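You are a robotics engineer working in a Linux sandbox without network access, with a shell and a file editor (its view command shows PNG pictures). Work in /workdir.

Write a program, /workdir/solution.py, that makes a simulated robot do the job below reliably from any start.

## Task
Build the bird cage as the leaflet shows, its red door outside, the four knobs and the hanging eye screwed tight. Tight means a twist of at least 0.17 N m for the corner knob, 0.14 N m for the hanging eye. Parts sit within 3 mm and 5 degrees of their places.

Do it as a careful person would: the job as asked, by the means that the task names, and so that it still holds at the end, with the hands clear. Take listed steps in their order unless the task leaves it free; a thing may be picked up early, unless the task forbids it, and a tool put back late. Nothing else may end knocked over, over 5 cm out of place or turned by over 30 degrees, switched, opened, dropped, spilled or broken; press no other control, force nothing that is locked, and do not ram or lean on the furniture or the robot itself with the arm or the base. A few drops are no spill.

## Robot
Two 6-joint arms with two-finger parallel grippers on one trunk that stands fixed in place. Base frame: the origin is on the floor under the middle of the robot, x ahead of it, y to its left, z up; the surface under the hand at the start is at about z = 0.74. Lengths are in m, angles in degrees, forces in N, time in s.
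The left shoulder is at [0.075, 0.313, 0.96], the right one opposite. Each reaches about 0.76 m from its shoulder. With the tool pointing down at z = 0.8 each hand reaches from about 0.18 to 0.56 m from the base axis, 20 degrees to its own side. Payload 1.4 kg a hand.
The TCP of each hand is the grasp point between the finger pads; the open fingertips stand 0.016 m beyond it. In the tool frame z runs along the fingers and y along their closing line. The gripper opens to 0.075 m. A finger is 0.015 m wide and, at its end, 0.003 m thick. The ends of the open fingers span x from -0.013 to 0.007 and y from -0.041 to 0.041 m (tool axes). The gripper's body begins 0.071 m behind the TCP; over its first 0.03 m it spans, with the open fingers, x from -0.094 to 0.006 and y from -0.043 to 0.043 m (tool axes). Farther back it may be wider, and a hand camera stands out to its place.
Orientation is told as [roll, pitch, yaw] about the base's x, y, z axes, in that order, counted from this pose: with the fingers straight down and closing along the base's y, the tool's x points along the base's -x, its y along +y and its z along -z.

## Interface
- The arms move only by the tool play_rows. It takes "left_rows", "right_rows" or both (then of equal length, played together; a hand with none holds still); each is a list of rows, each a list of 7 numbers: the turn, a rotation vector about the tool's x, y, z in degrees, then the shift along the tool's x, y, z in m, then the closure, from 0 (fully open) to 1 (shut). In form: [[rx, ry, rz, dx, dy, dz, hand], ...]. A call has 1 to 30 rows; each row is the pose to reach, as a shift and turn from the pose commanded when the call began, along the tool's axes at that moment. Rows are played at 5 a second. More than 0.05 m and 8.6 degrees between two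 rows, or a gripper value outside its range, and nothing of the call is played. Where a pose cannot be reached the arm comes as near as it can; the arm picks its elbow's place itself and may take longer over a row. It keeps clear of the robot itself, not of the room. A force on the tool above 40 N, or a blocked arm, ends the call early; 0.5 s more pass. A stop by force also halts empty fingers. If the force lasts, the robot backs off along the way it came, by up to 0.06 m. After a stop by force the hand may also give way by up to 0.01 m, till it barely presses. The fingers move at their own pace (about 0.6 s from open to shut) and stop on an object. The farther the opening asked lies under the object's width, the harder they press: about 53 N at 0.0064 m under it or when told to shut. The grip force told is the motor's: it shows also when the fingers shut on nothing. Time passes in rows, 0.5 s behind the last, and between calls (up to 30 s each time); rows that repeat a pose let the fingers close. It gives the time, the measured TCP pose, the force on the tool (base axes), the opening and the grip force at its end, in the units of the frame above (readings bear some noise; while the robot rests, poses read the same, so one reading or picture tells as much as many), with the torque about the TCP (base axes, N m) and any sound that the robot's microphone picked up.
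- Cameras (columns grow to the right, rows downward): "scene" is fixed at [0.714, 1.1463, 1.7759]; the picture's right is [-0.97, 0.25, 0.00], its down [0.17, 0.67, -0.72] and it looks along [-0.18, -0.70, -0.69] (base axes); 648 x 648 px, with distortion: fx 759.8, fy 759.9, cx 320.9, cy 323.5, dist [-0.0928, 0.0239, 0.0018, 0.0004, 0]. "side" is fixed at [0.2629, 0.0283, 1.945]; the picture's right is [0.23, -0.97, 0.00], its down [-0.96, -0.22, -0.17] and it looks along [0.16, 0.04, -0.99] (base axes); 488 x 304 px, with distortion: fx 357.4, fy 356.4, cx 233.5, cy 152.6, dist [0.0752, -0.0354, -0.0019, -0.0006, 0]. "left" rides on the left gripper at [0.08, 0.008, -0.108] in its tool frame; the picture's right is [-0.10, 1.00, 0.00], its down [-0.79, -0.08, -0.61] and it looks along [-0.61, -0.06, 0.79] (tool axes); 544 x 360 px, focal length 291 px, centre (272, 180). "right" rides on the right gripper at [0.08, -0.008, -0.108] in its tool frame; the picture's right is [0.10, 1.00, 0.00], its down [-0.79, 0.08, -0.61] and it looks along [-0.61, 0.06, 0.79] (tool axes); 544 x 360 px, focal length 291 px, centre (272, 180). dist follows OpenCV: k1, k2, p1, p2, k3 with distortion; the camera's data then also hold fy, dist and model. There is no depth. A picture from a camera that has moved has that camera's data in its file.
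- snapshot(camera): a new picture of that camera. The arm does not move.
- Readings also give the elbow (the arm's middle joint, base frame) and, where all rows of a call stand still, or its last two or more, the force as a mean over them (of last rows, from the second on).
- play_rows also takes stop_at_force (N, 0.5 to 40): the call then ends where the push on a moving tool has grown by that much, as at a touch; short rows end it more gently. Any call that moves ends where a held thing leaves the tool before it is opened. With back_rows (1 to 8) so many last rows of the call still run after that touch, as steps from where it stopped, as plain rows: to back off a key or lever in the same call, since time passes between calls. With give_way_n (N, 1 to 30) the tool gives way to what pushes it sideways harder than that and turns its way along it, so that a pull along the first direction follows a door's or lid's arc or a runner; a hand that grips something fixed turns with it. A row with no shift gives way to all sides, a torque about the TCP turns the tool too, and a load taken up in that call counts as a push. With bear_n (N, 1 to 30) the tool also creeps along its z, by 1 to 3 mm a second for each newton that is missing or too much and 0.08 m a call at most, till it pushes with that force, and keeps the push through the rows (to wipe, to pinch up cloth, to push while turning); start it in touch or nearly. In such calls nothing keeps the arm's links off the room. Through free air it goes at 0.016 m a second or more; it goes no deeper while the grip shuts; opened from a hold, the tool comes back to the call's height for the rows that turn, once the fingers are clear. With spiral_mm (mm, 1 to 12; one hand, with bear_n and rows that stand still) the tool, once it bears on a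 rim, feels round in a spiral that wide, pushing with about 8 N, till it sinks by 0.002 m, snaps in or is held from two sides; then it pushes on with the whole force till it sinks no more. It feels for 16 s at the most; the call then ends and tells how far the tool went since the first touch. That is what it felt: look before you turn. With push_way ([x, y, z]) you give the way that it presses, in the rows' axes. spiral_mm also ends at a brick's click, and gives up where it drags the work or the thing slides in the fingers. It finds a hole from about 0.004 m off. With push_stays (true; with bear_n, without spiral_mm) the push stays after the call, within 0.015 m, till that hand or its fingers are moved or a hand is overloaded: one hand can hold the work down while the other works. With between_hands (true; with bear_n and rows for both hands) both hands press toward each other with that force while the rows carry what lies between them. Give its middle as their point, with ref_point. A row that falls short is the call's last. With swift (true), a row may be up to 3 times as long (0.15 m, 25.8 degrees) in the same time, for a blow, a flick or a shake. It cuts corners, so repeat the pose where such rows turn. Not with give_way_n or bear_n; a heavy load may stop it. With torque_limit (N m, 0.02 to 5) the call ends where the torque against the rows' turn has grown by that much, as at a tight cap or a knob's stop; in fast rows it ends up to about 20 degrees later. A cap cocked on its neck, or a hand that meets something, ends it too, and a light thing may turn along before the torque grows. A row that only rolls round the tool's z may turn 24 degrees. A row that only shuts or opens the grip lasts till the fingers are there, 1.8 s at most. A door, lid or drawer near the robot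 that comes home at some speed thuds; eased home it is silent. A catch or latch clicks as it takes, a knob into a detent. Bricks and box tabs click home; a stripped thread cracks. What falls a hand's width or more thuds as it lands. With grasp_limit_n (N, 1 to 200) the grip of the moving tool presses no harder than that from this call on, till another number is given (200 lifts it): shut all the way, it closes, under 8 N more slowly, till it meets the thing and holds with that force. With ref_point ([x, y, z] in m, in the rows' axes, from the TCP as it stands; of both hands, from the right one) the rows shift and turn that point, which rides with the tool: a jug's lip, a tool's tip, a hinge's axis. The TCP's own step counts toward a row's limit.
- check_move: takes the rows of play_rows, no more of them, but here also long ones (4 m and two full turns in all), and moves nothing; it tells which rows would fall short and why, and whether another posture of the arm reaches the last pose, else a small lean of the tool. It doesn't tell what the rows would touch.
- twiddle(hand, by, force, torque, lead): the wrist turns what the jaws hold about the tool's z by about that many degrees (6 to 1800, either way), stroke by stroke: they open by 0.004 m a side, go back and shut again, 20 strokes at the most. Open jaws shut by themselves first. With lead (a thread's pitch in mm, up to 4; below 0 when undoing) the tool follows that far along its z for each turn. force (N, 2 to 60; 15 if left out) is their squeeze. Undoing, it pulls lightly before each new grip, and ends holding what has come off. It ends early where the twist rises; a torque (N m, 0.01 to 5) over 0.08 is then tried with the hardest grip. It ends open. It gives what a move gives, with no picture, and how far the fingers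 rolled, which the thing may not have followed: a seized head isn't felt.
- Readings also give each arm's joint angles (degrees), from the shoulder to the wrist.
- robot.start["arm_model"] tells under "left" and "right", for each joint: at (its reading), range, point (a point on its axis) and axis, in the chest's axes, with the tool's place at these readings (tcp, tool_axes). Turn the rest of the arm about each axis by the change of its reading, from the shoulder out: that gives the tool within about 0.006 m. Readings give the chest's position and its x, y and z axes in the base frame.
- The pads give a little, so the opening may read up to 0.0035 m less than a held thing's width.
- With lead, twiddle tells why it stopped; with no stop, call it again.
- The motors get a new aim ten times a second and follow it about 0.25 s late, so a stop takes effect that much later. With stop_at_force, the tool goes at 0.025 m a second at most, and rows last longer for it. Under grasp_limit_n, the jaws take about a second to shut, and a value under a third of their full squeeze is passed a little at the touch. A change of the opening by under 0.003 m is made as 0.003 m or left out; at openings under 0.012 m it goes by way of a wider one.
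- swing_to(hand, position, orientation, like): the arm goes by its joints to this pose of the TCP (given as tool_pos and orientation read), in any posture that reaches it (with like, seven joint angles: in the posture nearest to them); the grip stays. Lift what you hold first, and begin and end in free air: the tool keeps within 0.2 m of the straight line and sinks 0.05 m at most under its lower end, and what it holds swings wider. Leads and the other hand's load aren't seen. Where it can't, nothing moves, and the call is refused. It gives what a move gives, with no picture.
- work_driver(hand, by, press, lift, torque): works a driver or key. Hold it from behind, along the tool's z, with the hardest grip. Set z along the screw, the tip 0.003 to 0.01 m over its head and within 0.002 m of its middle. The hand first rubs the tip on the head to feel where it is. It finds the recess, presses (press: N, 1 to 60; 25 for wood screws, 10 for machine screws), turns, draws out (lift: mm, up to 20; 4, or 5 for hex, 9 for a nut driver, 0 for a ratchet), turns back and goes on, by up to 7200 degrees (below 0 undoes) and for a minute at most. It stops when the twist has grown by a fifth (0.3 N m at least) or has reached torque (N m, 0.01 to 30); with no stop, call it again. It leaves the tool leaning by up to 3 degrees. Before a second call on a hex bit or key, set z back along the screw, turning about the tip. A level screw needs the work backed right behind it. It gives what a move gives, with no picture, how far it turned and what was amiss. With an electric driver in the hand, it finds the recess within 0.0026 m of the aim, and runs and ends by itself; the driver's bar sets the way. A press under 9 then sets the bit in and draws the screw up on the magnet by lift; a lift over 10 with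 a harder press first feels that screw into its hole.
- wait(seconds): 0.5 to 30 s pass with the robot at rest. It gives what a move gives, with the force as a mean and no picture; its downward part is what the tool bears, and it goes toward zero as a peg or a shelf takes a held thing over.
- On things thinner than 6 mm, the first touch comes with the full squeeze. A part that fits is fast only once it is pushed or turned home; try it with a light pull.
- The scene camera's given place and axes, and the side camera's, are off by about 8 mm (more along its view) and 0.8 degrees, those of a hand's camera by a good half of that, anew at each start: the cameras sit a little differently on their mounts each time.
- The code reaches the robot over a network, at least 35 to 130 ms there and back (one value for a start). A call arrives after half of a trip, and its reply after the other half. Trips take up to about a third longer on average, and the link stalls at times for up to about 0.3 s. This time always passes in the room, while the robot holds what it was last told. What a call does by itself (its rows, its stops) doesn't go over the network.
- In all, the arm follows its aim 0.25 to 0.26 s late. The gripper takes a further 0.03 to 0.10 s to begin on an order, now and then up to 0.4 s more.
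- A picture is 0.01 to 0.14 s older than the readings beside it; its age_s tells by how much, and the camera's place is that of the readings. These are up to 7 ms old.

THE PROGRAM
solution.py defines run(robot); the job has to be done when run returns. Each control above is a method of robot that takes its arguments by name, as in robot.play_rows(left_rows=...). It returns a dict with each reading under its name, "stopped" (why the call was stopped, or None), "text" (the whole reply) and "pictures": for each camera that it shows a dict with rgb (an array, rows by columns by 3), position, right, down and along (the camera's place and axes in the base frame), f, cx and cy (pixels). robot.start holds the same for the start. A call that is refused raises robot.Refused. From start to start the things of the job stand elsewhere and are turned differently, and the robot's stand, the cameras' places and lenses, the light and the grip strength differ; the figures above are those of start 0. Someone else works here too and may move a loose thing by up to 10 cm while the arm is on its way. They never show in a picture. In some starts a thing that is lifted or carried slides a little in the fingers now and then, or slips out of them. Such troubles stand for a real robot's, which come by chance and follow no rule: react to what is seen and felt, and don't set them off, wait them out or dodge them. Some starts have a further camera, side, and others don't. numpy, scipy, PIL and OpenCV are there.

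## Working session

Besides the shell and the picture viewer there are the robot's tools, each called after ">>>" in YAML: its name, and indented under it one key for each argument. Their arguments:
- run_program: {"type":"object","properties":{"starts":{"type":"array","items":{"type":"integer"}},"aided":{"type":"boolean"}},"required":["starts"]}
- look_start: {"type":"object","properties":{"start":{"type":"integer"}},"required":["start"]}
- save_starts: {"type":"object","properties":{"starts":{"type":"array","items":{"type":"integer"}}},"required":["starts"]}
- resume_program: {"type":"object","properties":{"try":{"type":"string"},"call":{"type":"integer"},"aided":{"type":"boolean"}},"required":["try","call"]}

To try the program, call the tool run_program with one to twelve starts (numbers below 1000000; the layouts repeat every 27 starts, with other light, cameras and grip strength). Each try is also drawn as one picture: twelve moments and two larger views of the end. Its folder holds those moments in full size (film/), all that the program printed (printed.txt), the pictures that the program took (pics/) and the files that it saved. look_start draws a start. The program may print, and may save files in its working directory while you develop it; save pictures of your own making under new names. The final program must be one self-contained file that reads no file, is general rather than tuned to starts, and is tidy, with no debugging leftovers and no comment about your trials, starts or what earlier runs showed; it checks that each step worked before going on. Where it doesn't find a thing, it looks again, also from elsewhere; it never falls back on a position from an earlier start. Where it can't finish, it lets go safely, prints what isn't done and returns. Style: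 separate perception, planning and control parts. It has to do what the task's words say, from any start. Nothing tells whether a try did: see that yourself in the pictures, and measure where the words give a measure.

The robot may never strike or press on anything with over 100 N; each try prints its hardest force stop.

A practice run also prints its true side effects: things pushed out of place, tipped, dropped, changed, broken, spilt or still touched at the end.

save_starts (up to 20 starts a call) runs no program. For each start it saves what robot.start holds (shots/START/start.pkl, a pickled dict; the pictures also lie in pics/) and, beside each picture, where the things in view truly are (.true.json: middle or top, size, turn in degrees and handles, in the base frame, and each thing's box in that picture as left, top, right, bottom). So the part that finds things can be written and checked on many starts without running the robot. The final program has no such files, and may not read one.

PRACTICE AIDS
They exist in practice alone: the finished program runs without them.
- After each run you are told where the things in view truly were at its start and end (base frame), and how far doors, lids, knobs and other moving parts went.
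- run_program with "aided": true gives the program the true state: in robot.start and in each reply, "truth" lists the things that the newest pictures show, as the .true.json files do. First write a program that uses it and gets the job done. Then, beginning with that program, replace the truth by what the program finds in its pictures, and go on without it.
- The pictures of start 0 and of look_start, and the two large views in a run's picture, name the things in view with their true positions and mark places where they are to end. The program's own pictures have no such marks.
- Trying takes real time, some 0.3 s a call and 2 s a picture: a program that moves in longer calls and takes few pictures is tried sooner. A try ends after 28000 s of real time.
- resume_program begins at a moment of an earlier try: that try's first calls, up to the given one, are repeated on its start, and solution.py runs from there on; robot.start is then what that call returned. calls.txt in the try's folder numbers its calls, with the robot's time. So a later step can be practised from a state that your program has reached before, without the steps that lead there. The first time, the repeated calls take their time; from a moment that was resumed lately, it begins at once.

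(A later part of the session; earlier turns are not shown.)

```bash
cd /workdir; head -c 29000 src/h_plan.py
```

```text
# ---------------------------------------------------------------------------- planning

SWEEP = np.array([0.45, 0.45, 0.35, 0.25, 0.2, 0.12])  # how far the hand goes per radian of each joint
MARGIN, ELBOW_ROOM, STANDOFF, FAR = 0.014, 0.01, 0.05, 0.05
NO_LOAD, BULKY = np.zeros((0, 4)), 100  # a load is a list of balls


class Trouble(Exception):
    """A step did not go as it should."""


class NoWay(Trouble):
    """No chain of holds takes a thing to its place."""


def other(hand):
    return HANDS[hand == "left"]


def travel(a, b):
    return np.linalg.norm((a - b) * SWEEP, axis=-1)


def carried(kind, T):
    """The balls that enclose a part at the pose T."""
    return np.column_stack([apply(T, kind.balls[:, :3]), kind.balls[:, 3]])


def lowest(poses, balls):
    """How far down balls reach that ride on each of some poses."""
    return functools.reduce(np.minimum, (poses[..., 2, :] @ (*ball[:3], 1) - ball[3] for ball in balls))


def backed(tool, distance):
    return tool @ pose(-distance * EZ)


def astray(T, planned, distance, angle):
    move = gap(T, planned)
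    return np.linalg.norm(move[:3]) > distance or np.linalg.norm(move[3:]) > angle


def line(start, end, count):
    """Poses that go evenly from one to another."""
    return np.array([nudge(start, gap(end, start) * share) for share in np.linspace(0, 1, count)])


def slid(kind, T, point, shift):
    """The pose that a part on the table slides to from T when one of its points is taken along by a shift."""
    for step in [shift / 6] * 6:
        x, y, _ = point - apply(T, kind.middle)
        T = shifted(turned(T, rot_z((x * step[1] - y * step[0]) / (x * x + y * y + 0.3 * kind.radius ** 2)), point), step)
        point = point + step
    return T


class Space:
    """The solids, and the balls of an arm, that something has to keep clear of."""

    def __init__(self, placed, centres=np.zeros((0, 3)), radii=np.zeros(0)):
        self.placed, self.centres, self.radii, self.tried = placed, centres, radii, {}
        corners = np.array([apply(T, (s.lo + s.hi + CORNERS * (s.hi - s.lo)) / 2) for s, T in placed]).reshape(-1, 8, 3)
        self.lo, self.hi, self.into = corners.min(1), corners.max(1), [inv(T) for _, T in placed]

    def gaps(self, centres, radii, far=FAR):
        """For each row of balls the least gap, as far as it is under the given distance."""
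        points, radii = centres.reshape(-1, 3), np.tile(radii, len(centres))
        least, reach = np.full(len(points), far), radii[:, None] + far
        lo, hi = points - reach, points + reach
        for i in np.flatnonzero(((self.lo < hi.max(0)) & (self.hi > lo.min(0))).all(1)):
            near = np.flatnonzero(((lo < self.hi[i]) & (hi > self.lo[i])).all(1))
            if len(near):
                least[near] = np.minimum(least[near], self.placed[i][0].distance(apply(self.into[i], points[near])) - radii[near])
        if len(self.centres):
            near = np.flatnonzero(((lo < self.centres.max(0) + 0.05) & (hi > self.centres.min(0) - 0.05)).all(1))
            least[near] = np.minimum(least[near], (cdist(points[near], self.centres) - self.radii).min(1) - radii[near])
        return least.reshape(len(centres), -1).min(1)

    def clearance(self, arm, q, opening, load=NO_LOAD, far=FAR, own=True):
        """For rows of joint angles, how far an arm and its load are from the rest and from each other."""
        centres, radii = arm.body(q, opening, load)
        links, hand = np.flatnonzero(arm.link < 3), np.r_[len(arm.link) - 9, len(radii) - len(load):len(radii):5]
        apart = np.linalg.norm(centres[:, links, None] - centres[:, None, hand], axis=3) - radii[links, None] - radii[hand]
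        return np.minimum(self.gaps(centres, radii, far), apart.min((1, 2)) if own else far)


# A place for a part, how far above and beside it the part is free, and the pose that it topples into from there.
Site = collections.namedtuple("Site", "pose lift kind aside rest", defaults=(0.0, None))


class Planner:
    """Finds free paths, and chains of holds that take a part from where it is to where it should be."""

    def __init__(self, world):
        self.world, self.rng, self.surveyed, self.reserved = world, np.random.default_rng(2), False, []
        self.tried = collections.defaultdict(list)

    def space(self, without=(), arm=None, poses=None):
        """All that is known but some things, and with one of the arms, as it stands or at given joint angles."""
        holders = (self.world.room, self.world.tools.get(arm))
        placed = [(thing.kind.shape, thing.pose()) for thing in self.world.solids()
                  if thing.line()[-1].parent in holders and not any(one in without for one in thing.line())]
        placed.append((STAND, np.eye(4)))
        if self.world.things["table"].known:
            placed.append((SURROUNDS, self.world.things["table"].pose()))
        if not self.surveyed:
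            placed.append((UNSEEN, np.eye(4)))
        if arm is None:
            return Space(placed)
        tool = self.world.tools[arm]
        centres, radii = tool.arm.body(tool.joints() if poses is None else poses, tool.opening)
        radii = 1.15 * radii + ELBOW_ROOM * (np.arange(len(radii)) < len(tool.arm.balls))
        return Space(placed, centres.reshape(-1, 3), np.tile(radii, len(centres)))

    def load(self, hand):
        thing = self.world.held(hand)
        return carried(thing.kind, thing.local) if thing else NO_LOAD

    def effort(self, hand, q):
        """A cost that grows toward the joints' limits and is infinite beyond them."""
        room = joint_room(q - self.world.tools[hand].errors[0]) / DEG
        stretch = np.maximum(q[..., 1] - 25 * DEG, 0) / (50 * DEG)
        return np.where(room > 3, 1.5 * np.exp(-(np.maximum(room, 3) - 3) / 5) + stretch, np.inf)

    def path(self, hand, goal):
        """Joint angles between which the arm can go straight to get to the goal, or None."""
        tool, space, load = self.world.tools[hand], self.space(arm=other(hand)), self.load(hand)
        ends = np.array([tool.joints(), goal])
        tight = space.clearance(tool.arm, ends, tool.opening, load)
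        margin = wanted = MARGIN + (0.012 if len(load) > BULKY else 0)

        def free_share(a, b):
            q = np.linspace(a, b, int(travel(a, b) / 0.012) + 2)
            need = np.minimum(wanted, (tight - 0.002 + 0.2 * travel(q[:, None], ends)).min(1))
            for first in range(0, len(q), 8):
                touching = space.clearance(tool.arm, q[first:first + 8], tool.opening, load, wanted + MM) < need[first:first + 8]
                if touching.any():
                    return 0.8 * max(first + touching.argmax() - 1, 0) / len(q)
            return 1.0

        if free_share(*ends) == 1:
            return ends
        for count, wanted in ((250, margin), (200, 0.7 * margin), (400, 0.5 * margin)):
            way = joined(ends, self.waypoints(hand, ends, count), free_share)
            if way is not None:
                return straightened(way, free_share)
        return None

    def waypoints(self, hand, ends, count):
        """Joint angles to try a path through: above and round its ends, and scattered between them."""
        arm = self.world.tools[hand].arm
        steps = [(0, 0, z) for z in (0.06, 0.13, 0.2, 0.3, 0.03)] + [(-0.05, 0, 0.02), (0, 0.06, 0.02), (0, -0.06, 0.02)]
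        near = [shifted(T, step) for step in steps for T in arm.forward(ends)]
        near += [backed(T, distance) for T in arm.forward(ends) for distance in (0.04, 0.09)]
        between = ends[0] + (ends[1] - ends[0]) * self.rng.choice((0, 0.2, 0.4, 0.6, 0.8, 1), (count, 1))
        between += self.rng.uniform(0.1, 1, (count, 1)) * (self.rng.normal(size=(count, 6)) * (15, 12, 14, 16, 14, 18)
                                                           + (0, -20, 0, -14, 0, 0)) * DEG
        nodes = np.vstack([arm.inverse(np.array(near)), between])
        return nodes[np.isfinite(self.effort(hand, nodes))]

    def site(self, thing, T, least=0.03, aside=0.0):
        """A site at the pose T, with the lift that frees the part from what stands round it."""
        balls, lifts = carried(thing.kind, T), np.arange(least, 0.24, 0.01)
        gaps = self.space([thing]).gaps(balls[:, :3] + aside + lifts[:, None, None] * EZ, balls[:, 3], 0.018)
        return Site(T, lifts[np.argmax(gaps - (0.02 if len(balls) > BULKY else 0.12) * lifts)], "seat", aside)

    def reach(self, hand, grasps, sites):
        """The cost of each grasp at each site, as far as the joints and the table allow it."""
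        arm = self.world.tools[hand].arm
        tools = np.array([site.pose for site in sites]) @ np.array([grasp.tool for grasp in grasps])[:, None]
        lifts = np.broadcast_to([site.lift for site in sites], tools.shape[:2])
        balls = np.vstack([arm.balls[arm.link == 6], arm.finger[:2]])
        cost = np.where(lowest(tools, balls) > TABLE_Z, 0.0, np.inf)
        for back, up in ((0, 0), (0, 1), (STANDOFF, 0)):
            open_ = np.isfinite(cost)
            poses = backed(tools[open_], back)
            poses[:, 2, 3] += up * lifts[open_]
            cost[open_] = np.maximum(cost[open_], self.effort(hand, arm.inverse(poses)))
        return cost

    def access(self, space, hold, site):
        """A cost for the tightness of going to a grasp at a site and lifting from it; infinite where it touches."""
        arm, grasp = self.world.tools[hold.hand].arm, hold.grasp
        tool = site.pose @ grasp.tool
        key = hold.hand, grasp.opening, site.lift, tuple(np.rint(tool[:3] * ((40, 40, 40, 700),)).ravel())
        if key not in space.tried:
            near = space.clearance(arm, arm.inverse(line(tool, backed(tool, STANDOFF), 4)), grasp.opening, far=0.015).min()
            if near > 0.002 and site.lift:
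                q = arm.inverse(line(tool, shifted(tool, site.lift * EZ), int(site.lift / 0.025) + 2)[1:])
                near = min(near, space.clearance(arm, q, grasp.width, far=0.015).min())
            space.tried[key] = 1.5 * math.exp(-(near - 0.002) / 0.004) if near > 0.002 else math.inf
        return space.tried[key]

    def passing(self, space, giver, taker, site):
        """Whether one hand can take a part from the other at a site."""
        for mover, still in ((taker, giver), (giver, taker)):
            arm = self.world.tools[still.hand].arm
            centres, radii = arm.body(arm.inverse(site.pose @ still.grasp.tool), still.grasp.width)
            if self.access(Space(space.placed, centres[0], radii * 1.1 + 0.002), mover, site) == math.inf:
                return False
        return True

    def choices(self, grasps, sites):
        """All holds that reach one of the sites, with their costs there."""
        holds, costs = [], []
        for hand in HANDS:
            cost = self.reach(hand, grasps, sites) + np.array([grasp.cost for grasp in grasps])[:, None]
            chosen = np.flatnonzero(np.isfinite(cost).any(1))
            holds += [Hold(hand, grasps[i]) for i in chosen]
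            costs.append(cost[chosen])
        return holds, np.vstack(costs)

    def table(self, holds, sites):
        """The cost of each hold at each site."""
        cost = np.empty((len(holds), len(sites)))
        for hand in {hold.hand for hold in holds} if sites else ():
            rows = [i for i, hold in enumerate(holds) if hold.hand == hand]
            cost[rows] = self.reach(hand, [holds[i].grasp for i in rows], sites)
        return cost

    def staleness(self, thing, holds):
        """A cost for each hold that is like one with which the thing was to be picked up before."""
        return np.array([[sum(2.5 * math.exp(-np.sum(((hold.grasp.tool - old.grasp.tool)[:3] * (1, 1, 1, 30)) ** 2))
                              for old in self.tried[thing] if old.hand == hold.hand)] for hold in holds]).reshape(-1, 1)

    def route(self, thing, goals, liking=0.0, makeshifts=None, most=math.inf):
        """The legs of the cheapest way for a thing to one of the goal sites, each a hold and the site it leads to.

        With makeshifts, a function that makes grasps for a thing as it lies, the way has a single leg."""
        space, start, held = self.space([thing]), self.site(thing, thing.pose()), isinstance(thing.parent, Tool)
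        access = functools.cache(lambda hold, k: self.access(space, hold, goals[k] if k >= 0 else start) if k >= 0 or not held else 0)
        firsts, first_costs = ([self.world.hold(thing)], np.zeros((1, 1))) if held else self.choices(
            makeshifts(thing) if makeshifts else thing.kind.grasps, [start])
        first_costs += self.staleness(thing, firsts)
        totals, best = first_costs + self.table(firsts, goals) + liking, (most, None)
        for i, k in zip(*np.unravel_index(np.argsort(totals, axis=None), totals.shape)):
            if totals[i, k] >= best[0] - 0.2 or len(space.tried) > 4000:
                break
            if access(firsts[i], -1) < math.inf and totals[i, k] + access(firsts[i], -1) + access(firsts[i], k) < best[0]:
                best = totals[i, k] + access(firsts[i], -1) + access(firsts[i], k), [(firsts[i], goals[k])]
        if best[0] > 6 and not makeshifts:
            entries = self.usable(firsts, first_costs, lambda hold, k: access(hold, -1))
            best = min(best, self.relay(thing, space, entries, goals, liking, access), key=lambda option: option[0])
        log("route", thing.name, round(best[0], 1), show(best[1]))
        if best[1] is None:
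            raise NoWay(f"there is no way to bring the {thing.name} to its place")
        self.tried[thing] += [] if held else [best[1][0][0]]
        return best[1]

    def usable(self, holds, costs, access):
        """A varied choice of the holds that are free at a site, with their costs."""
        found, tries = {}, collections.Counter()
        order = np.argsort(costs + self.rng.uniform(0, 2.5, costs.shape), axis=None)
        for i, k in zip(*np.unravel_index(order[:np.isfinite(costs).sum()], costs.shape)):
            hold = holds[i]
            if hold not in found and tries[hold.hand] < 500:
                tries[hold.hand] += 1
                if access(hold, k) < math.inf:
                    found[hold] = costs[i, k] + access(hold, k)
                    tries[hold.hand] += 9
        return found

    def relay(self, thing, space, entries, goals, liking, access):
        """The cost and the legs of the cheapest chain of holds from an entry to a goal, changing on the table or between the hands."""
        if not entries:
            return math.inf, None
        kind, rests = thing.kind, self.resting_sites(thing, thing.kind.stands)
        airs, drops = self.air_sites(thing, space) if kind.radius < 0.15 else [], [self.leaning(thing, site) for site in rests]
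        lasts, last_costs = self.choices(kind.grasps, goals)
        holds = [*entries, *self.usable(lasts, last_costs + liking, access)]
        for sites in [[site for site in rests if abs(site.pose[2, 2] - rest[2, 2]) < 0.1][:20] for rest in kind.stands] + [airs[::40]]:
            spare = self.choices(kind.grasps, sites)[0] if sites else []
            holds += [spare[i] for i in self.rng.permutation(len(spare))[:100]]
        holds = list(dict.fromkeys(holds))
        at_drop, at_rest, in_air, at_goal = (self.table(holds, sites) for sites in (drops, rests, airs, goals))
        n, own = len(holds), np.array([hold.grasp.cost for hold in holds])
        costs = np.full((n + 2, n + 2), np.inf)
        costs[n, :n] = [entries.get(hold, np.inf) + 0.01 for hold in holds]
        free = functools.cache(lambda i, k, letting_go: self.access(space, holds[i], (drops if letting_go else rests)[k]) < 1.2)
        by_table = soft_least(at_drop, at_rest) + 3
        by_air = soft_least(in_air, in_air) + self.hands_apart(holds) + (9 if kind.radius < 0.035 else 3.5)
        at_goal += liking + 0.01
        checked = set()
        for _ in range(1500):
            costs[:n, :n], costs[:n, n + 1] = np.minimum(by_table, by_air) + own, at_goal.min(1)
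            way, legs = shortest(costs, n, n + 1), []
            if way is None:
                break
            last, k = way[-2], at_goal[way[-2]].argmin()
            if (last, k) not in checked:
                for k in np.argsort(at_goal[last])[:8]:
                    at_goal[last, k] += access(holds[last], k) if (last, k) not in checked and at_goal[last, k] < math.inf else 0
                    checked.add((last, k))
                continue
            for i, j in zip(way[1:-2], way[2:-1]):
                links, both, sites = ((by_table, at_drop[i] + at_rest[j], drops) if by_table[i, j] < by_air[i, j]
                                      else (by_air, in_air[i] + in_air[j], airs))
                site = next((sites[m] for m in np.argsort(both)[:min(6, np.isfinite(both).sum())] if (
                    free(i, m, True) and free(j, m, False) if sites is drops else self.passing(space, holds[i], holds[j], sites[m]))), None)
                if site is None:
                    links[i, j] = np.inf
                    links[i] += 0.1
                    links[:, j] += 0.1
                    break
                legs.append((holds[i], site))
            else:
                return costs[way[:-1], way[1:]].sum(), legs + [(holds[last], goals[k])]
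        return math.inf, None

    def carriage(self, thing, goals):
        """A hold for each hand, and the poses through which the two carry a heavy thing level to one of the goals."""
        space, start, kind, options = self.space([thing]), thing.pose(), thing.kind, []
        for goal, lift in itertools.product(goals, (0.035, 0.055, 0.09, 0.13)):
            way = np.array([start, *line(shifted(start, lift * EZ), shifted(goal, lift * EZ), 9), goal])
            gaps = space.gaps(np.array([apply(T, kind.balls[:, :3]) for T in way[1:-1]]), kind.balls[:, 3])
            if gaps.min() < 0.004 or any(option[2][-1] is goal and option[3] > MARGIN for option in options):
                continue
            for (a, left, centres), (b, right, others) in itertools.product(*(self.bearers(hand, thing, way) for hand in HANDS)):
                one, two = left.grasp.centre[:2], right.grasp.centre[:2]
                if np.linalg.norm(one - two) > 0.1 and min(cdist(*pair).min() for pair in zip(centres, others)) > 0.12:
                    cost = a + b + 15 * np.linalg.norm(one + two) + 10 * lift + 8 * math.exp(-gaps.min() / 0.006)
                    options.append((cost, (left, right), [start, way[1], way[-2], goal], gaps.min()))
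        if not options:
            raise NoWay(f"the hands cannot carry the {thing.name} to its place")
        log("carriage", *min(options, key=lambda option: option[0])[::3])
        return min(options, key=lambda option: option[0])[1:3]

    def bearers(self, hand, thing, way):
        """A few holds for each rod with which a hand can follow the base's way; each with its cost and the arm's balls on the way."""
        arm, space, found, tries = self.world.tools[hand].arm, self.space([thing]), [], collections.Counter()
        ends = [(Space(space.placed + [(thing.kind.shape, T)]), Site(T, 0.0, "table")) for T in (way[0], way[-1])]
        costs = self.reach(hand, thing.kind.grasps, [Site(T, 0.0, "air") for T in way]).max(1)
        for i in np.argsort(costs + self.rng.uniform(0, 0.5, len(costs)))[:np.isfinite(costs).sum()]:
            hold = Hold(hand, thing.kind.grasps[i])
            rod = tuple(hold.grasp.centre[:2])
            tries[rod] += 1
            if tries[rod] < 60:
                q, cost = arm.inverse(way @ hold.grasp.tool), costs[i] + sum(self.access(near, hold, site) for near, site in ends)
                if cost < math.inf and space.clearance(arm, q, hold.grasp.opening).min() > 0.01:
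                    found.append((cost, hold, arm.body(q, hold.grasp.opening)[0][:, :len(arm.balls)]))
                    tries[rod] += 12
        return found

    def low_poses(self, thing, scatter, opening, slopes, least_pitch=0.0, rounds=25):
        """Free poses of a tool that an arm can reach, with its fingers low round a thing and their closing line between two slopes."""
        arm, points, space = self.world.tools["left"].arm, apply(thing.pose(), thing.kind.points), self.space([thing])
        palm = arm.balls[arm.link == 6]
        for _ in range(rounds):
            pitch, yaw, roll = self.rng.uniform((least_pitch, -math.pi, -math.pi), (1.25, math.pi, math.pi), (40000, 3)).T
            R = turns(2, yaw) @ turns(1, pitch) @ TOOL_DOWN @ turns(2, roll)
            tools = np.tile(np.eye(4), (len(R), 1, 1))
            tools[:, :3, :3], tools[:, :3, 3] = R, points.mean(0) - 0.006 * R[:, :, 2]
            tools = tools[np.digitize(np.abs(R[:, 2, 1]), slopes) == 1]
            tools[:, :2, 3] += self.rng.uniform(-scatter, scatter, (len(tools), 2))
            for balls, floor in ((arm.fingers(opening), points[:, 2].min()), (palm, TABLE_Z)):
                tools[:, 2, 3] += np.maximum(floor + 0.003 - lowest(tools, balls), 0)
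            tools = tools[tools[:, 2, 3] < points[:, 2].max() + 0.008]
            tools = tools[np.isfinite([self.effort(hand, tool.arm.inverse(tools)) for hand, tool in self.world.tools.items()]).any(0)]
            if len(tools):
                centres = palm[:, :3] @ tools[:, :3, :3].transpose(0, 2, 1) + tools[:, None, :3, 3]
                yield from tools[space.gaps(centres, palm[:, 3], 0.003) > 0.002]

    def rough_grasps(self, thing):
        """Grasps that take a thing as it lies, wherever the pads meet it at two places that face each other."""
        kind, arm, found = thing.kind, self.world.tools["left"].arm, []
        for tool in itertools.islice(self.low_poses(thing, kind.radius / 2, min(2 * kind.radius + 0.01, FULL_OPENING), (0, 0.4)), 7000):
            tool = inv(thing.pose()) @ tool
            points = apply(inv(tool), kind.points)
            x, y, z = points.T
            swept = (x < 0.006) & (x > 0.88 * z - 0.0175) & (z < 0.014)
            bitten = swept & (z < 0.010)
            if bitten.mean() > 0.15 and np.ptp(y[swept]) - 0.002 < np.ptp(y[bitten]) < FULL_OPENING - 0.009:
                width, middle, slope = np.ptp(y[bitten]), (y[bitten].max() + y[bitten].min()) / 2, abs(thing.pose()[2] @ tool[:, 1])
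                spots = [points[bitten & (k * (y - middle) > width / 2 - MM) & (k * kind.normals @ tool[:3, 1] > 0.85)] for k in PAIR]
                tool, askew = tool @ pose(middle * EY), cdist(*(spot[:, ::2] for spot in spots)).min(initial=1) / width
                hold = pinch(apply(tool, 0.006 * EZ) / MM, tool[:3, 1], width / MM, force=30, flat=None)
                grasp = Grasp(tool, hold, width + 0.018, 4 * slope + 60 * abs(x.mean()) + 20 * width + 2 * (1 - bitten.mean()))
                fingers = arm.fingers(grasp.opening)
                if askew < 0.25 and (kind.shape.distance(apply(tool, fingers[:, :3])) > fingers[:, 3] + 0.002).all():
                    found.append(grasp)
        return found or kind.grasps

    def scoops(self, thing):
        """Grasps that take a flat thing by a raised edge, with one finger under it; the pads then turn it square."""
        kind, opening, found = thing.kind, 0.03, []
        fingers = self.world.tools["left"].arm.fingers(opening)
        for tool in itertools.islice(self.low_poses(thing, 0.8 * kind.radius, opening, (0.78, 1), 1.0, 60), 60000):
            tool = inv(thing.pose()) @ tool
            x, y, z = apply(inv(tool), kind.points).T
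            swept = (x < 0.007) & (x > 0.88 * z - 0.0185) & (z < 0.016)
            bitten, askew = swept & (z < 0.008), math.acos(min(abs(tool[1, 1]), 1))
            if askew < 40 * DEG and bitten.sum() > 12 and np.ptp(kind.points[swept, 1]) < 0.005 and np.abs(y[swept]).max() < opening / 2:
                room = (kind.shape.distance(apply(tool, fingers[:, :3])) - fingers[:, 3]).min()
                if room > 0.002:
                    cost = 3 * askew + 2 * math.exp(-room / 0.004) + 20 / bitten.sum()
                    found.append(Grasp(tool, pinch(kind.points[bitten].mean(0) * (1, 0, 1) / MM, EY, 4), opening, cost))
        log("scoops", len(found))
        if not found:
            raise NoWay(f"no finger gets under the {thing.name}")
        return found

    def shoves(self, thing):
        """Pushes that the shut fingers can give a thing: the tool's first pose, its shift, and the pose that the thing slides to."""
        kind, fingers, table = thing.kind, self.world.tools["left"].arm.fingers(0.0), self.world.things["table"]
        points, space = apply(thing.pose(), kind.points[::3]), self.space([thing, table])
        for tool in self.low_poses(thing, kind.radius + 0.015, 0.0, (0, 1)):
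            balls = apply(tool, fingers[:, :3])
            gaps = cdist(balls, points) - fingers[:, 3:]
            i, j = np.unravel_index(gaps.argmin(), gaps.shape)
            toward = unit(points[j] - balls[i])
            if 0.003 < gaps[i, j] < 0.008 and toward[2] > -0.85:
                way, length = rot_z(self.rng.uniform(-0.5, 0.5)) @ unit(toward * (1, 1, 0)), self.rng.uniform(0.02, 0.06)
                end = slid(kind, thing.pose(), points[j], length * way)
                if (space.gaps(carried(kind, end)[None, :, :3], kind.balls[:, 3])[0] > 0
                        and (np.abs(apply(inv(table.pose()) @ end, kind.middle)) < table.kind.shape.hi - 0.05)[:2].all()):
                    yield tool, (length + gaps[i, j] / (toward @ way)) * way, end

    def shove(self, thing):
        """The hold, the shift and the thing's last pose for the push that leaves it easiest to take, also if it goes less far."""
        options, space, start, kind = list(itertools.islice(self.shoves(thing), 1200)), self.space([thing]), thing.pose(), thing.kind
        costs = np.zeros(len(options))
        for share in (0.65, 1) if options else ():
            sites = [Site(nudge(start, share * gap(end, start)), 0.03, "table") for _, _, end in options]
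            odds = sum(np.exp(-self.reach(hand, kind.grasps[::len(kind.grasps) // 300 or 1], sites)).sum(0) for hand in HANDS)
            x, y, _ = np.array([apply(site.pose, kind.middle) for site in sites]).T
            costs += 50 * np.maximum(np.hypot(x - 0.06, np.abs(y) - 0.3), 0.45) - np.log1p(odds)
        for i in np.argsort(costs):
            tool, shift, end = options[i]
            grasp = Grasp(inv(start) @ tool, pinch(kind.middle / MM, EY, 0), 0.0, 0.0)
            stops = [Site(shifted(start, share * shift), 0.03, "table") for share in (0, 0.5, 1)]
            for hold in (Hold(hand, grasp) for hand in HANDS):
                if self.reach(hold.hand, [grasp], stops).max() < 3 and all(self.access(space, hold, stop) < math.inf for stop in stops):
                    log("shove", len(options), round(odds[i], 1), show([(hold, stops[0])]), shift * 1000, mm(gap(end, start)))
                    return hold, shift, end
        raise NoWay(f"no hand gets behind the {thing.name}")

    def hands_apart(self, holds):
        """For each pair of holds a cost for the nearness of the hands; infinite for the same hand or where they meet."""
        arm = self.world.tools["left"].arm
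        shapes = [np.vstack([arm.balls[arm.link == 6], arm.fingers(hold.grasp.opening)[::2]]) for hold in holds]
        centres = np.array([apply(hold.grasp.tool, balls[:, :3]) for hold, balls in zip(holds, shapes)])
        radii, left = shapes[0][:, 3], np.array([hold.hand == "left" for hold in holds])
        cost = np.full((len(holds), len(holds)), np.inf)
        for i in np.flatnonzero(left) if not left.all() else ():
            gaps = (cdist(centres[~left].reshape(-1, 3), centres[i]) - radii).min(1).reshape(-1, len(radii)) - radii
            cost[i, ~left] = cost[~left, i] = np.where(gaps.min(1) > 0.005, 3 * np.exp(-gaps.min(1) / 0.008), np.inf)
        return cost

    def resting_sites(self, thing, rests, count=400):
        """Free places on the table where the thing can be set down in one of some resting poses."""
        kind, table = thing.kind, self.world.things["table"]
        if not rests:
            return []
        space = Space(self.space([thing, table]).placed + (self.reserved if kind is not KINDS["base"] else []))
        places = self.rng.uniform((0.28, -0.55, -math.pi), (0.64, 0.65, math.pi), (4000, 3))
        poses = np.array([flat_pose(*place) @ rests[self.rng.integers(len(rests))] for place in places])
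        balls = kind.balls[self.rng.permutation(len(kind.balls))[:60]]
        centres = balls[:, :3] @ poses[:, :3, :3].transpose(0, 2, 1) + poses[:, None, :3, 3]
        inside = (np.abs(apply(inv(table.pose()), centres)) < table.kind.shape.hi - 0.025)[..., :2].all((1, 2))
        centres[..., 2] = np.maximum(centres[..., 2], TABLE_Z + 0.012)
        poses = poses[inside][space.gaps(centres[inside], balls[:, 3] * 0, 0.031) > 0.03][:count]
        if len(kind.balls) > len(balls) and len(poses):
            poses = poses[space.gaps(np.array([apply(
```

```bash
cd /workdir; tail -c +29001 src/h_plan.py; cat src/i_ctrl.py
```

```text
T, kind.balls[:, :3]) for T in poses]), kind.balls[:, 3], 0.016) > 0.015]
        return [Site(T, 0.04, "table") for T in poses]

    def leaning(self, thing, site):
        """For a small part that is to stand at a site, a site where it is let go on an edge and topples into place."""
        kind = thing.kind
        if not kind.leans or tilt_of(site.pose) > tilt_of(kind.stands[0]) + 0.1:
            return site
        T = turned(site.pose, rot(self.rng.choice(kind.leans) * DEG * rot_z(self.rng.uniform(0, 2 * math.pi)) @ EX), site.pose[:3, 3])
        foot = kind.points[(kind.points @ T[2, :3]).argmin()]
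        return site._replace(pose=shifted(T, (*apply(site.pose, foot)[:2], TABLE_Z) - apply(T, foot)), rest=site.pose)

    def in_reach(self, thing, T):
        """Whether a hand gets at a thing at the pose T when the cage stands in its place."""
        site, space = Site(T, 0.04, "table"), Space(self.space([thing, self.world.things["base"]]).placed + self.reserved)
        holds, costs = self.choices(thing.kind.grasps, [site])
        order = np.argsort(costs[:, 0] + self.rng.uniform(0, 2.5, len(holds)))
        return any(self.access(space, holds[i], site) < 1.1 for i in order[:500])

    def air_sites(self, thing, space, count=700):
        """Free places in the air, between the arms, for a handover."""
        kind, sites = thing.kind, []
        upright = Rotation.from_rotvec(self.rng.normal(size=(count // 2, 3)) * 0.3) * Rotation.from_euler(
            "z", self.rng.uniform(0, 2 * math.pi, count // 2))
        for R in np.concatenate([upright.as_matrix(), Rotation.random(count, self.rng).as_matrix()]):
            middle = self.rng.uniform((0.33, -0.12, 0.88), (0.55, 0.12, 1.15))
            if space.gaps(middle[None, None], np.array([kind.radius]))[0] > 0.03:
                sites.append(Site(pose(middle - R @ kind.middle, R), 0.0, "air"))
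        return sites

    def strokes(self, thing, T, yaw=None):
        """The best hold for screwing a part that sits at the pose T, the turn about its axis to begin at, and the turn to make.

        With a yaw, the stroke begins there or half a turn from there, and may be short."""
        space, options, step = self.space([thing]), [], 10 * DEG
        angles = (yaw or 0.0) - np.arange(36) * step
        sites = [Site(T @ pose(R=rot_z(angle)), 0.0, "seat") for angle in angles]
        grasps = [Grasp(shifted(grasp.tool, 0.002 * EZ), grasp.hold, grasp.opening, 0.0) for grasp in thing.kind.grasps
                  if grasp.hold is thing.kind.pinches[0] and grasp.tool[2, 2] < -0.2 and grasp.tool[:3, 1] @ grasp.across > 0
                  and grasp.opening == grasp.width + grasp.hold[5][0]]
        choices = list(itertools.product(range(36), thing.kind.swings) if yaw is None else itertools.product((0, 18), range(20, 91, 10)))
        for hand in HANDS:
            arm = self.world.tools[hand].arm
            for grasp, costs in zip(grasps, self.reach(hand, grasps, sites)):
                near = np.flatnonzero(costs < 2)
                if len(near):
                    gaps = space.clearance(arm, arm.inverse(np.array([sites[k].pose @ grasp.tool for k in near])), grasp.opening)
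                    costs[near] += np.where(gaps > 0.0015, np.exp(-gaps / 0.002), np.inf)
                for first, count in choices:
                    worst = costs[(first + np.arange(count // 10 + 1)) % 36].max()
                    if worst < 2:
                        options.append((worst + 200 / count + grasp.tool[2, 2], Hold(hand, grasp), angles[first], count * DEG))
        if not options:
            raise Trouble(f"no hand can turn the {thing.name}")
        return min(options, key=lambda option: option[0])[1:]

    def views(self, hand, target, distances, space, count=1500, wanted=80):
        """Joint angles, the nearest first, at which a hand's camera has a free sight of a point."""
        tool, mount = self.world.tools[hand], self.world.cameras[hand].local
        heading, dip, roll, distance = self.rng.uniform((-2.6, 0.15, -1.0, distances[0]), (2.6, 1.5, 1.0, distances[1]), (count, 4)).T
        R = turns(2, heading - math.pi / 2) @ turns(0, -math.pi / 2 - dip) @ turns(2, roll)
        cameras = np.tile(np.eye(4), (count, 1, 1))
        cameras[:, :3, :3], cameras[:, :3, 3] = R @ rot_x(-15 * DEG), target - R[:, :, 2] * distance[:, None]
        q = tool.arm.inverse(cameras @ inv(mount))
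        cost = self.effort(hand, q) * 0.3 + np.nan_to_num(travel(q, tool.joints()))
        order, free = np.argsort(cost)[:np.isfinite(cost).sum()], []
        for first in range(0, len(order), 100):
            part = order[first:first + 100]
            free += list(part[space.clearance(tool.arm, q[part], tool.opening, self.load(hand)) > 0.02])
            if len(free) > wanted:
                break
        return q[free], cameras[free]


def soft_least(first, second):
    """For each pair of a row from one table and a row from another, about the least sum of their costs in one column."""
    odds = np.exp(-3 * first).astype(np.float32) @ np.exp(-3 * second).astype(np.float32).T
    with np.errstate(divide="ignore"):
        return np.maximum(-np.log(odds).astype(float) / 3 + 1, 0)


def joined(ends, samples, free_share):
    """Grows a tree of free legs from each of two ends toward the samples; gives the way by which the trees meet, or None."""
    trees = [[[end]] for end in ends]

    def grow(tree, target):
        branch = min(tree, key=lambda branch: travel(branch[-1], target))
        share = free_share(branch[-1], target)
        if share:
            tree.append(branch + [branch[-1] + share * (target - branch[-1])])
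        return share

    for sample, side in itertools.product(samples, (0, 1)):
        if grow(trees[side], sample) and grow(trees[1 - side], trees[side][-1][-1]) == 1:
            return np.array(trees[0][-1] + trees[1][-1][-2::-1])
    return None


def straightened(way, free_share):
    """Cuts the corners of a way where that is free."""
    nodes = np.vstack([np.linspace(a, b, 3, endpoint=False) for a, b in zip(way, way[1:])] + [way[-1:]])
    costs, sound = travel(nodes[:, None], nodes) + 0.04, {(k, k + 1) for k in range(len(nodes))}
    while True:
        chosen = shortest(costs, 0, len(nodes) - 1)
        leg = next((leg for leg in zip(chosen, chosen[1:]) if leg not in sound), None)
        if leg is None:
            return nodes[chosen]
        if free_share(*nodes[list(leg)]) == 1:
            sound.add(leg)
        else:
            costs[leg] = np.inf


def shortest(costs, start, end):
    """The nodes on the cheapest way through a table of costs, or None."""
    distances, before = csgraph.dijkstra(np.where(np.isfinite(costs), costs, 0), indices=start, return_predecessors=True)
    way = [end]
    while np.isfinite(distances[end]) and way[0] != start:
        way.insert(0, before[way[0]])
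    return way if np.isfinite(distances[end]) else None


# ---------------------------------------------------------------------------- control

FRICTION_LAG = np.array([0.22, 0.5, 0.4, 0.25, 0.33, 0.28]) * DEG


def eased(count):
    """Shares of a way for so many rows, starting and ending slowly."""
    share = np.arange(1, count + 1) / count
    return share * share * (3 - 2 * share)


def ramped(count):
    """Shares of a way for so many rows, even but for the first and the last."""
    steps = np.minimum(np.minimum(np.arange(count), np.arange(count)[::-1]) + 1, 2.5)
    return np.cumsum(steps) / steps.sum()


def paced(start, end, pace):
    """Poses for rows along a straight line, at about pace metres a row."""
    step = gap(end, start)
    length = max(np.linalg.norm(step[:3]), 0.3 * np.linalg.norm(step[3:]))
    return np.array([nudge(start, step * share) for share in eased(int(1.5 * length / pace) + 3)])


def strides(poses):
    """The shifts and the angles from each pose to the next."""
    steps = np.array([gap(U, T) for T, U in zip(poses, poses[1:])])
    return np.linalg.norm(steps[:, :3], axis=1), np.linalg.norm(steps[:, 3:], axis=1)


def resampled(start, rows, times):
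    """Rows at broken numbers, counted from a start."""
    return np.column_stack([np.interp(times, np.arange(len(column)), column) for column in np.vstack([start, rows]).T])


class Rig:
    """Drives the robot's arms to true joint angles, and keeps the world's tools up to date."""

    def __init__(self, robot, world):
        self.robot, self.world = robot, world
        self.nominal = {hand: Kinematics(hand) for hand in HANDS}
        self.aim, self.anchored, self.heading = {}, {}, {hand: np.zeros(6) for hand in HANDS}
        self.closure = {hand: max(1 - robot.start[f"{hand}_opening"] / FULL_OPENING, 0.0) for hand in HANDS}
        self.asked = {hand: FULL_OPENING for hand in HANDS}
        self.note(robot.start)

    def note(self, reply, ways=None):
        self.reply = {name: value for name, value in reply.items() if name != "pictures"}
        for hand, tool in self.world.tools.items():
            R = Rotation.from_euler("xyz", reply[f"{hand}_orientation"], degrees=True).as_matrix() @ TOOL_DOWN
            reading = self.nominal[hand].inverse(pose(reply[f"{hand}_tool_pos"], R))
            if np.isnan(reading).any():
                reading = np.delete(reply[f"{hand}_joint angles"], 2) * DEG
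            tool.read(reading, reply[f"{hand}_opening"], (ways or {}).get(hand, ()))

    def snapshot(self, camera):
        return self.world.take(camera, self.robot.snapshot(camera=camera)["pictures"][camera])

    def rest(self):
        self.note(self.robot.wait(seconds=0.5))

    def anchor(self, hand):
        """Makes the pose that is commanded a known one: that at which the hand stands."""
        self.aim[hand], self.anchored[hand] = self.world.tools[hand].reading, True
        T = self.nominal[hand].forward(self.aim[hand])
        angles = Rotation.from_matrix(T[:3, :3] @ TOOL_DOWN).as_euler("xyz", degrees=True)
        try:
            self.note(self.robot.swing_to(hand=hand, position=T[:3, 3].tolist(), orientation=angles.tolist()))
        except self.robot.Refused:
            pass

    def send(self, aims, ways=None, **options):
        """Plays one call of rows through joint readings, given by hand; tells why it was stopped, if it was."""
        for hand, q in aims.items():
            steps = inv(self.nominal[hand].forward(self.aim[hand])) @ self.nominal[hand].forward(np.array(q))
            options[f"{hand}_rows"] = [[*(rotvec(step[:3, :3]) / DEG).tolist(), *step[:3, 3].tolist(), float(self.closure[hand])]
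                                       for step in steps]
        try:
            reply = self.robot.play_rows(**options)
        except self.robot.Refused as refusal:
            self.anchored |= {hand: False for hand in aims}
            return str(refusal)
        self.note(reply, ways)
        stopped = reply["stopped"]
        for hand, q in aims.items():
            reading = self.world.tools[hand].reading
            self.aim[hand] = reading if reply["stopped"] else q[-1]
            if any(name.startswith(f"{hand} hand out of reach") for name in reply):
                self.anchored[hand] = False
                if travel(reading, self.aim[hand]) > 0.02:
                    self.anchor(hand)
                    stopped = "it would meet the robot"
        return stopped

    def lead(self, hand, q, trim):
        """For rows of true joint angles, what the joints are to read and the aims that lead them there against their friction."""
        tool = self.world.tools[hand]
        headings, lashes = [self.heading[hand]], [tool.lash]
        for step in np.diff(np.vstack([tool.joints(), q]), axis=0):
            headings.append(np.clip(headings[-1] + step / (0.2 * DEG), -1, 1))
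            lashes.append(np.clip(lashes[-1] + step / (0.3 * DEG), -1, 1))
        readings, self.heading[hand] = tool.readings_at(q, np.array(lashes[1:])), headings[-1]
        return readings, np.clip(readings + FRICTION_LAG * headings[1:] + trim, LIMITS[:, 0] + 0.2 * DEG, LIMITS[:, 1] - 0.2 * DEG)

    def cuts(self, hand, aims):
        """Into how many rows each step from one aim to the next has to be cut."""
        shifts, angles = strides(self.nominal[hand].forward(np.vstack([self.aim[hand], aims])))
        return np.ceil(np.maximum(shifts / 0.046, angles / (8.2 * DEG)) + 1e-6)

    def follow(self, rows, trim=0.0, pause=0, **options):
        """Goes through rows of true joint angles, given by hand, after some rows of pause; tells why it was stopped, if it was."""
        if np.isnan(list(rows.values())).any():
            raise Trouble(f"the {' or '.join(rows)} arm cannot reach")
        led = {hand: self.lead(hand, q, trim) for hand, q in rows.items()}
        cuts = np.max([self.cuts(hand, aims) for hand, (_, aims) in led.items()], 0)
        times = np.concatenate([np.zeros(pause)] + [k + np.arange(1, count + 1) / count for k, count in enumerate(cuts)])
        led = {hand: (resampled(self.world.tools[hand].reading, ways, times), resampled(self.aim[hand], aims, times))
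               for hand, (ways, aims) in led.items()}
        for first in range(0, len(times), 30):
            ways, aims = ({hand: pair[k][first:first + 30] for hand, pair in led.items()} for k in (0, 1))
            stopped = self.send(aims, ways, **options)
            if stopped:
                self.heading |= {hand: np.zeros(6) for hand in rows}
                return stopped
        return None

    def rows(self, hand, corners, pace):
        """Joint angles for rows along straight legs in joint space, at about pace metres a row."""
        arm, rows = self.world.tools[hand].arm, []
        for a, b in zip(corners, corners[1:]):
            shifts, angles = strides(arm.forward(np.linspace(a, b, 9)))
            length = max(8 * shifts.max(), 0.3 * 8 * angles.max(), 0.35 * np.abs(b - a).max())
            rows.append(a + (b - a) * eased(int(1.5 * length / pace) + 3)[:, None])
        return np.vstack(rows + [corners[-1:]])

    def line(self, hand, start, end, pace):
        """Joint angles for rows along a straight line of the tool."""
        return self.world.tools[hand].arm.inverse(paced(start, end, pace))

    def bear(self, holds, start, end, pace):
        """Moves a thing that both hands hold from one pose to another."""
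        way = paced(start, end, pace)
        stopped = self.follow({hand: self.world.tools[hand].arm.inverse(way @ grasp.tool) for hand, grasp in holds})
        if stopped:
            raise Trouble(f"the arms were stopped: {stopped}")

    def move(self, hand, q, trim=0.0):
        stopped = self.follow({hand: q}, trim)
        if stopped:
            raise Trouble(f"the {hand} arm was stopped: {stopped}")

    def travel(self, hand, corners):
        """Goes along a path through free air."""
        tool = self.world.tools[hand]
        if not self.anchored[hand] or np.abs(self.aim[hand] - tool.reading).max() > 2 * DEG and not self.world.held(hand):
            log("ANCHOR", hand, (self.aim[hand] - tool.reading) / DEG)
            self.anchor(hand)
        self.move(hand, self.rows(hand, corners, 0.036))

    def glide(self, hand, end, pace=0.012, trim=0.0):
        """Moves the tool straight to a pose."""
        self.move(hand, self.line(hand, self.world.tools[hand].pose(), end, pace), trim)

    def swoop(self, hand, top, hover, end, trim):
        """Comes straight from one pose through a second to a third, each joint moving, so that its lag repeats."""
        arm = self.world.tools[hand].arm
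        q, stroke = self.line(hand, top, end, 0.006), arm.inverse(hover) - arm.inverse(top)
        way = np.where(stroke > -0.3 * DEG, 1, -1)
        share = np.linalg.norm(arm.forward(q)[:, :3, 3] - top[:3, 3], axis=1) / np.linalg.norm(gap(hover, top)[:3])
        q -= np.outer(np.maximum(1 - share / 0.8, 0), way * np.maximum(2.2 * FRICTION_LAG + 0.2 * DEG - way * stroke, 0))
        back = self.line(hand, self.world.tools[hand].pose(), arm.forward(q[0]), 0.014)
        self.move(hand, np.vstack([back, q[:1], q]), trim)

    def miss(self, hand, T, most=0.01):
        """By how much the joints fall short of those for the pose T, as far as that amounts to a given distance."""
        tool = self.world.tools[hand]
        return (tool.arm.inverse(T) - tool.joints()) * most / max(most, np.linalg.norm(gap(T, tool.pose())[:3]))

    def sag(self, hand):
        """By how much more than their friction accounts for the joints trail their aims."""
        return self.aim[hand] - self.world.tools[hand].reading - FRICTION_LAG * self.heading[hand]

    def stroke(self, hand, opening, force, poses, trim, **options):
        """Opens or shuts the fingers and then takes the tool through poses; tells why it was stopped, if it was."""
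        self.closure[hand] = max(1 - opening / FULL_OPENING, 0.0)
        return self.follow({hand: self.world.tools[hand].arm.inverse(np.array(poses))}, trim, 2, grasp_limit_n=force, **options)

    def open(self, hand, opening):
        self.closure[hand], self.asked[hand] = float(np.clip(1 - opening / FULL_OPENING, 0, 1)), opening
        if abs(self.world.tools[hand].opening - opening) > 0.001:
            self.send({hand: [self.aim[hand]] * 2}, grasp_limit_n=200)

    def shut(self, hand, force):
        """Shuts the fingers, and gives the opening at which they stop."""
        self.closure[hand] = 1.0
        self.send({hand: [self.aim[hand]] * 3}, grasp_limit_n=200 if force > 50 else force)
        return self.world.tools[hand].opening
```

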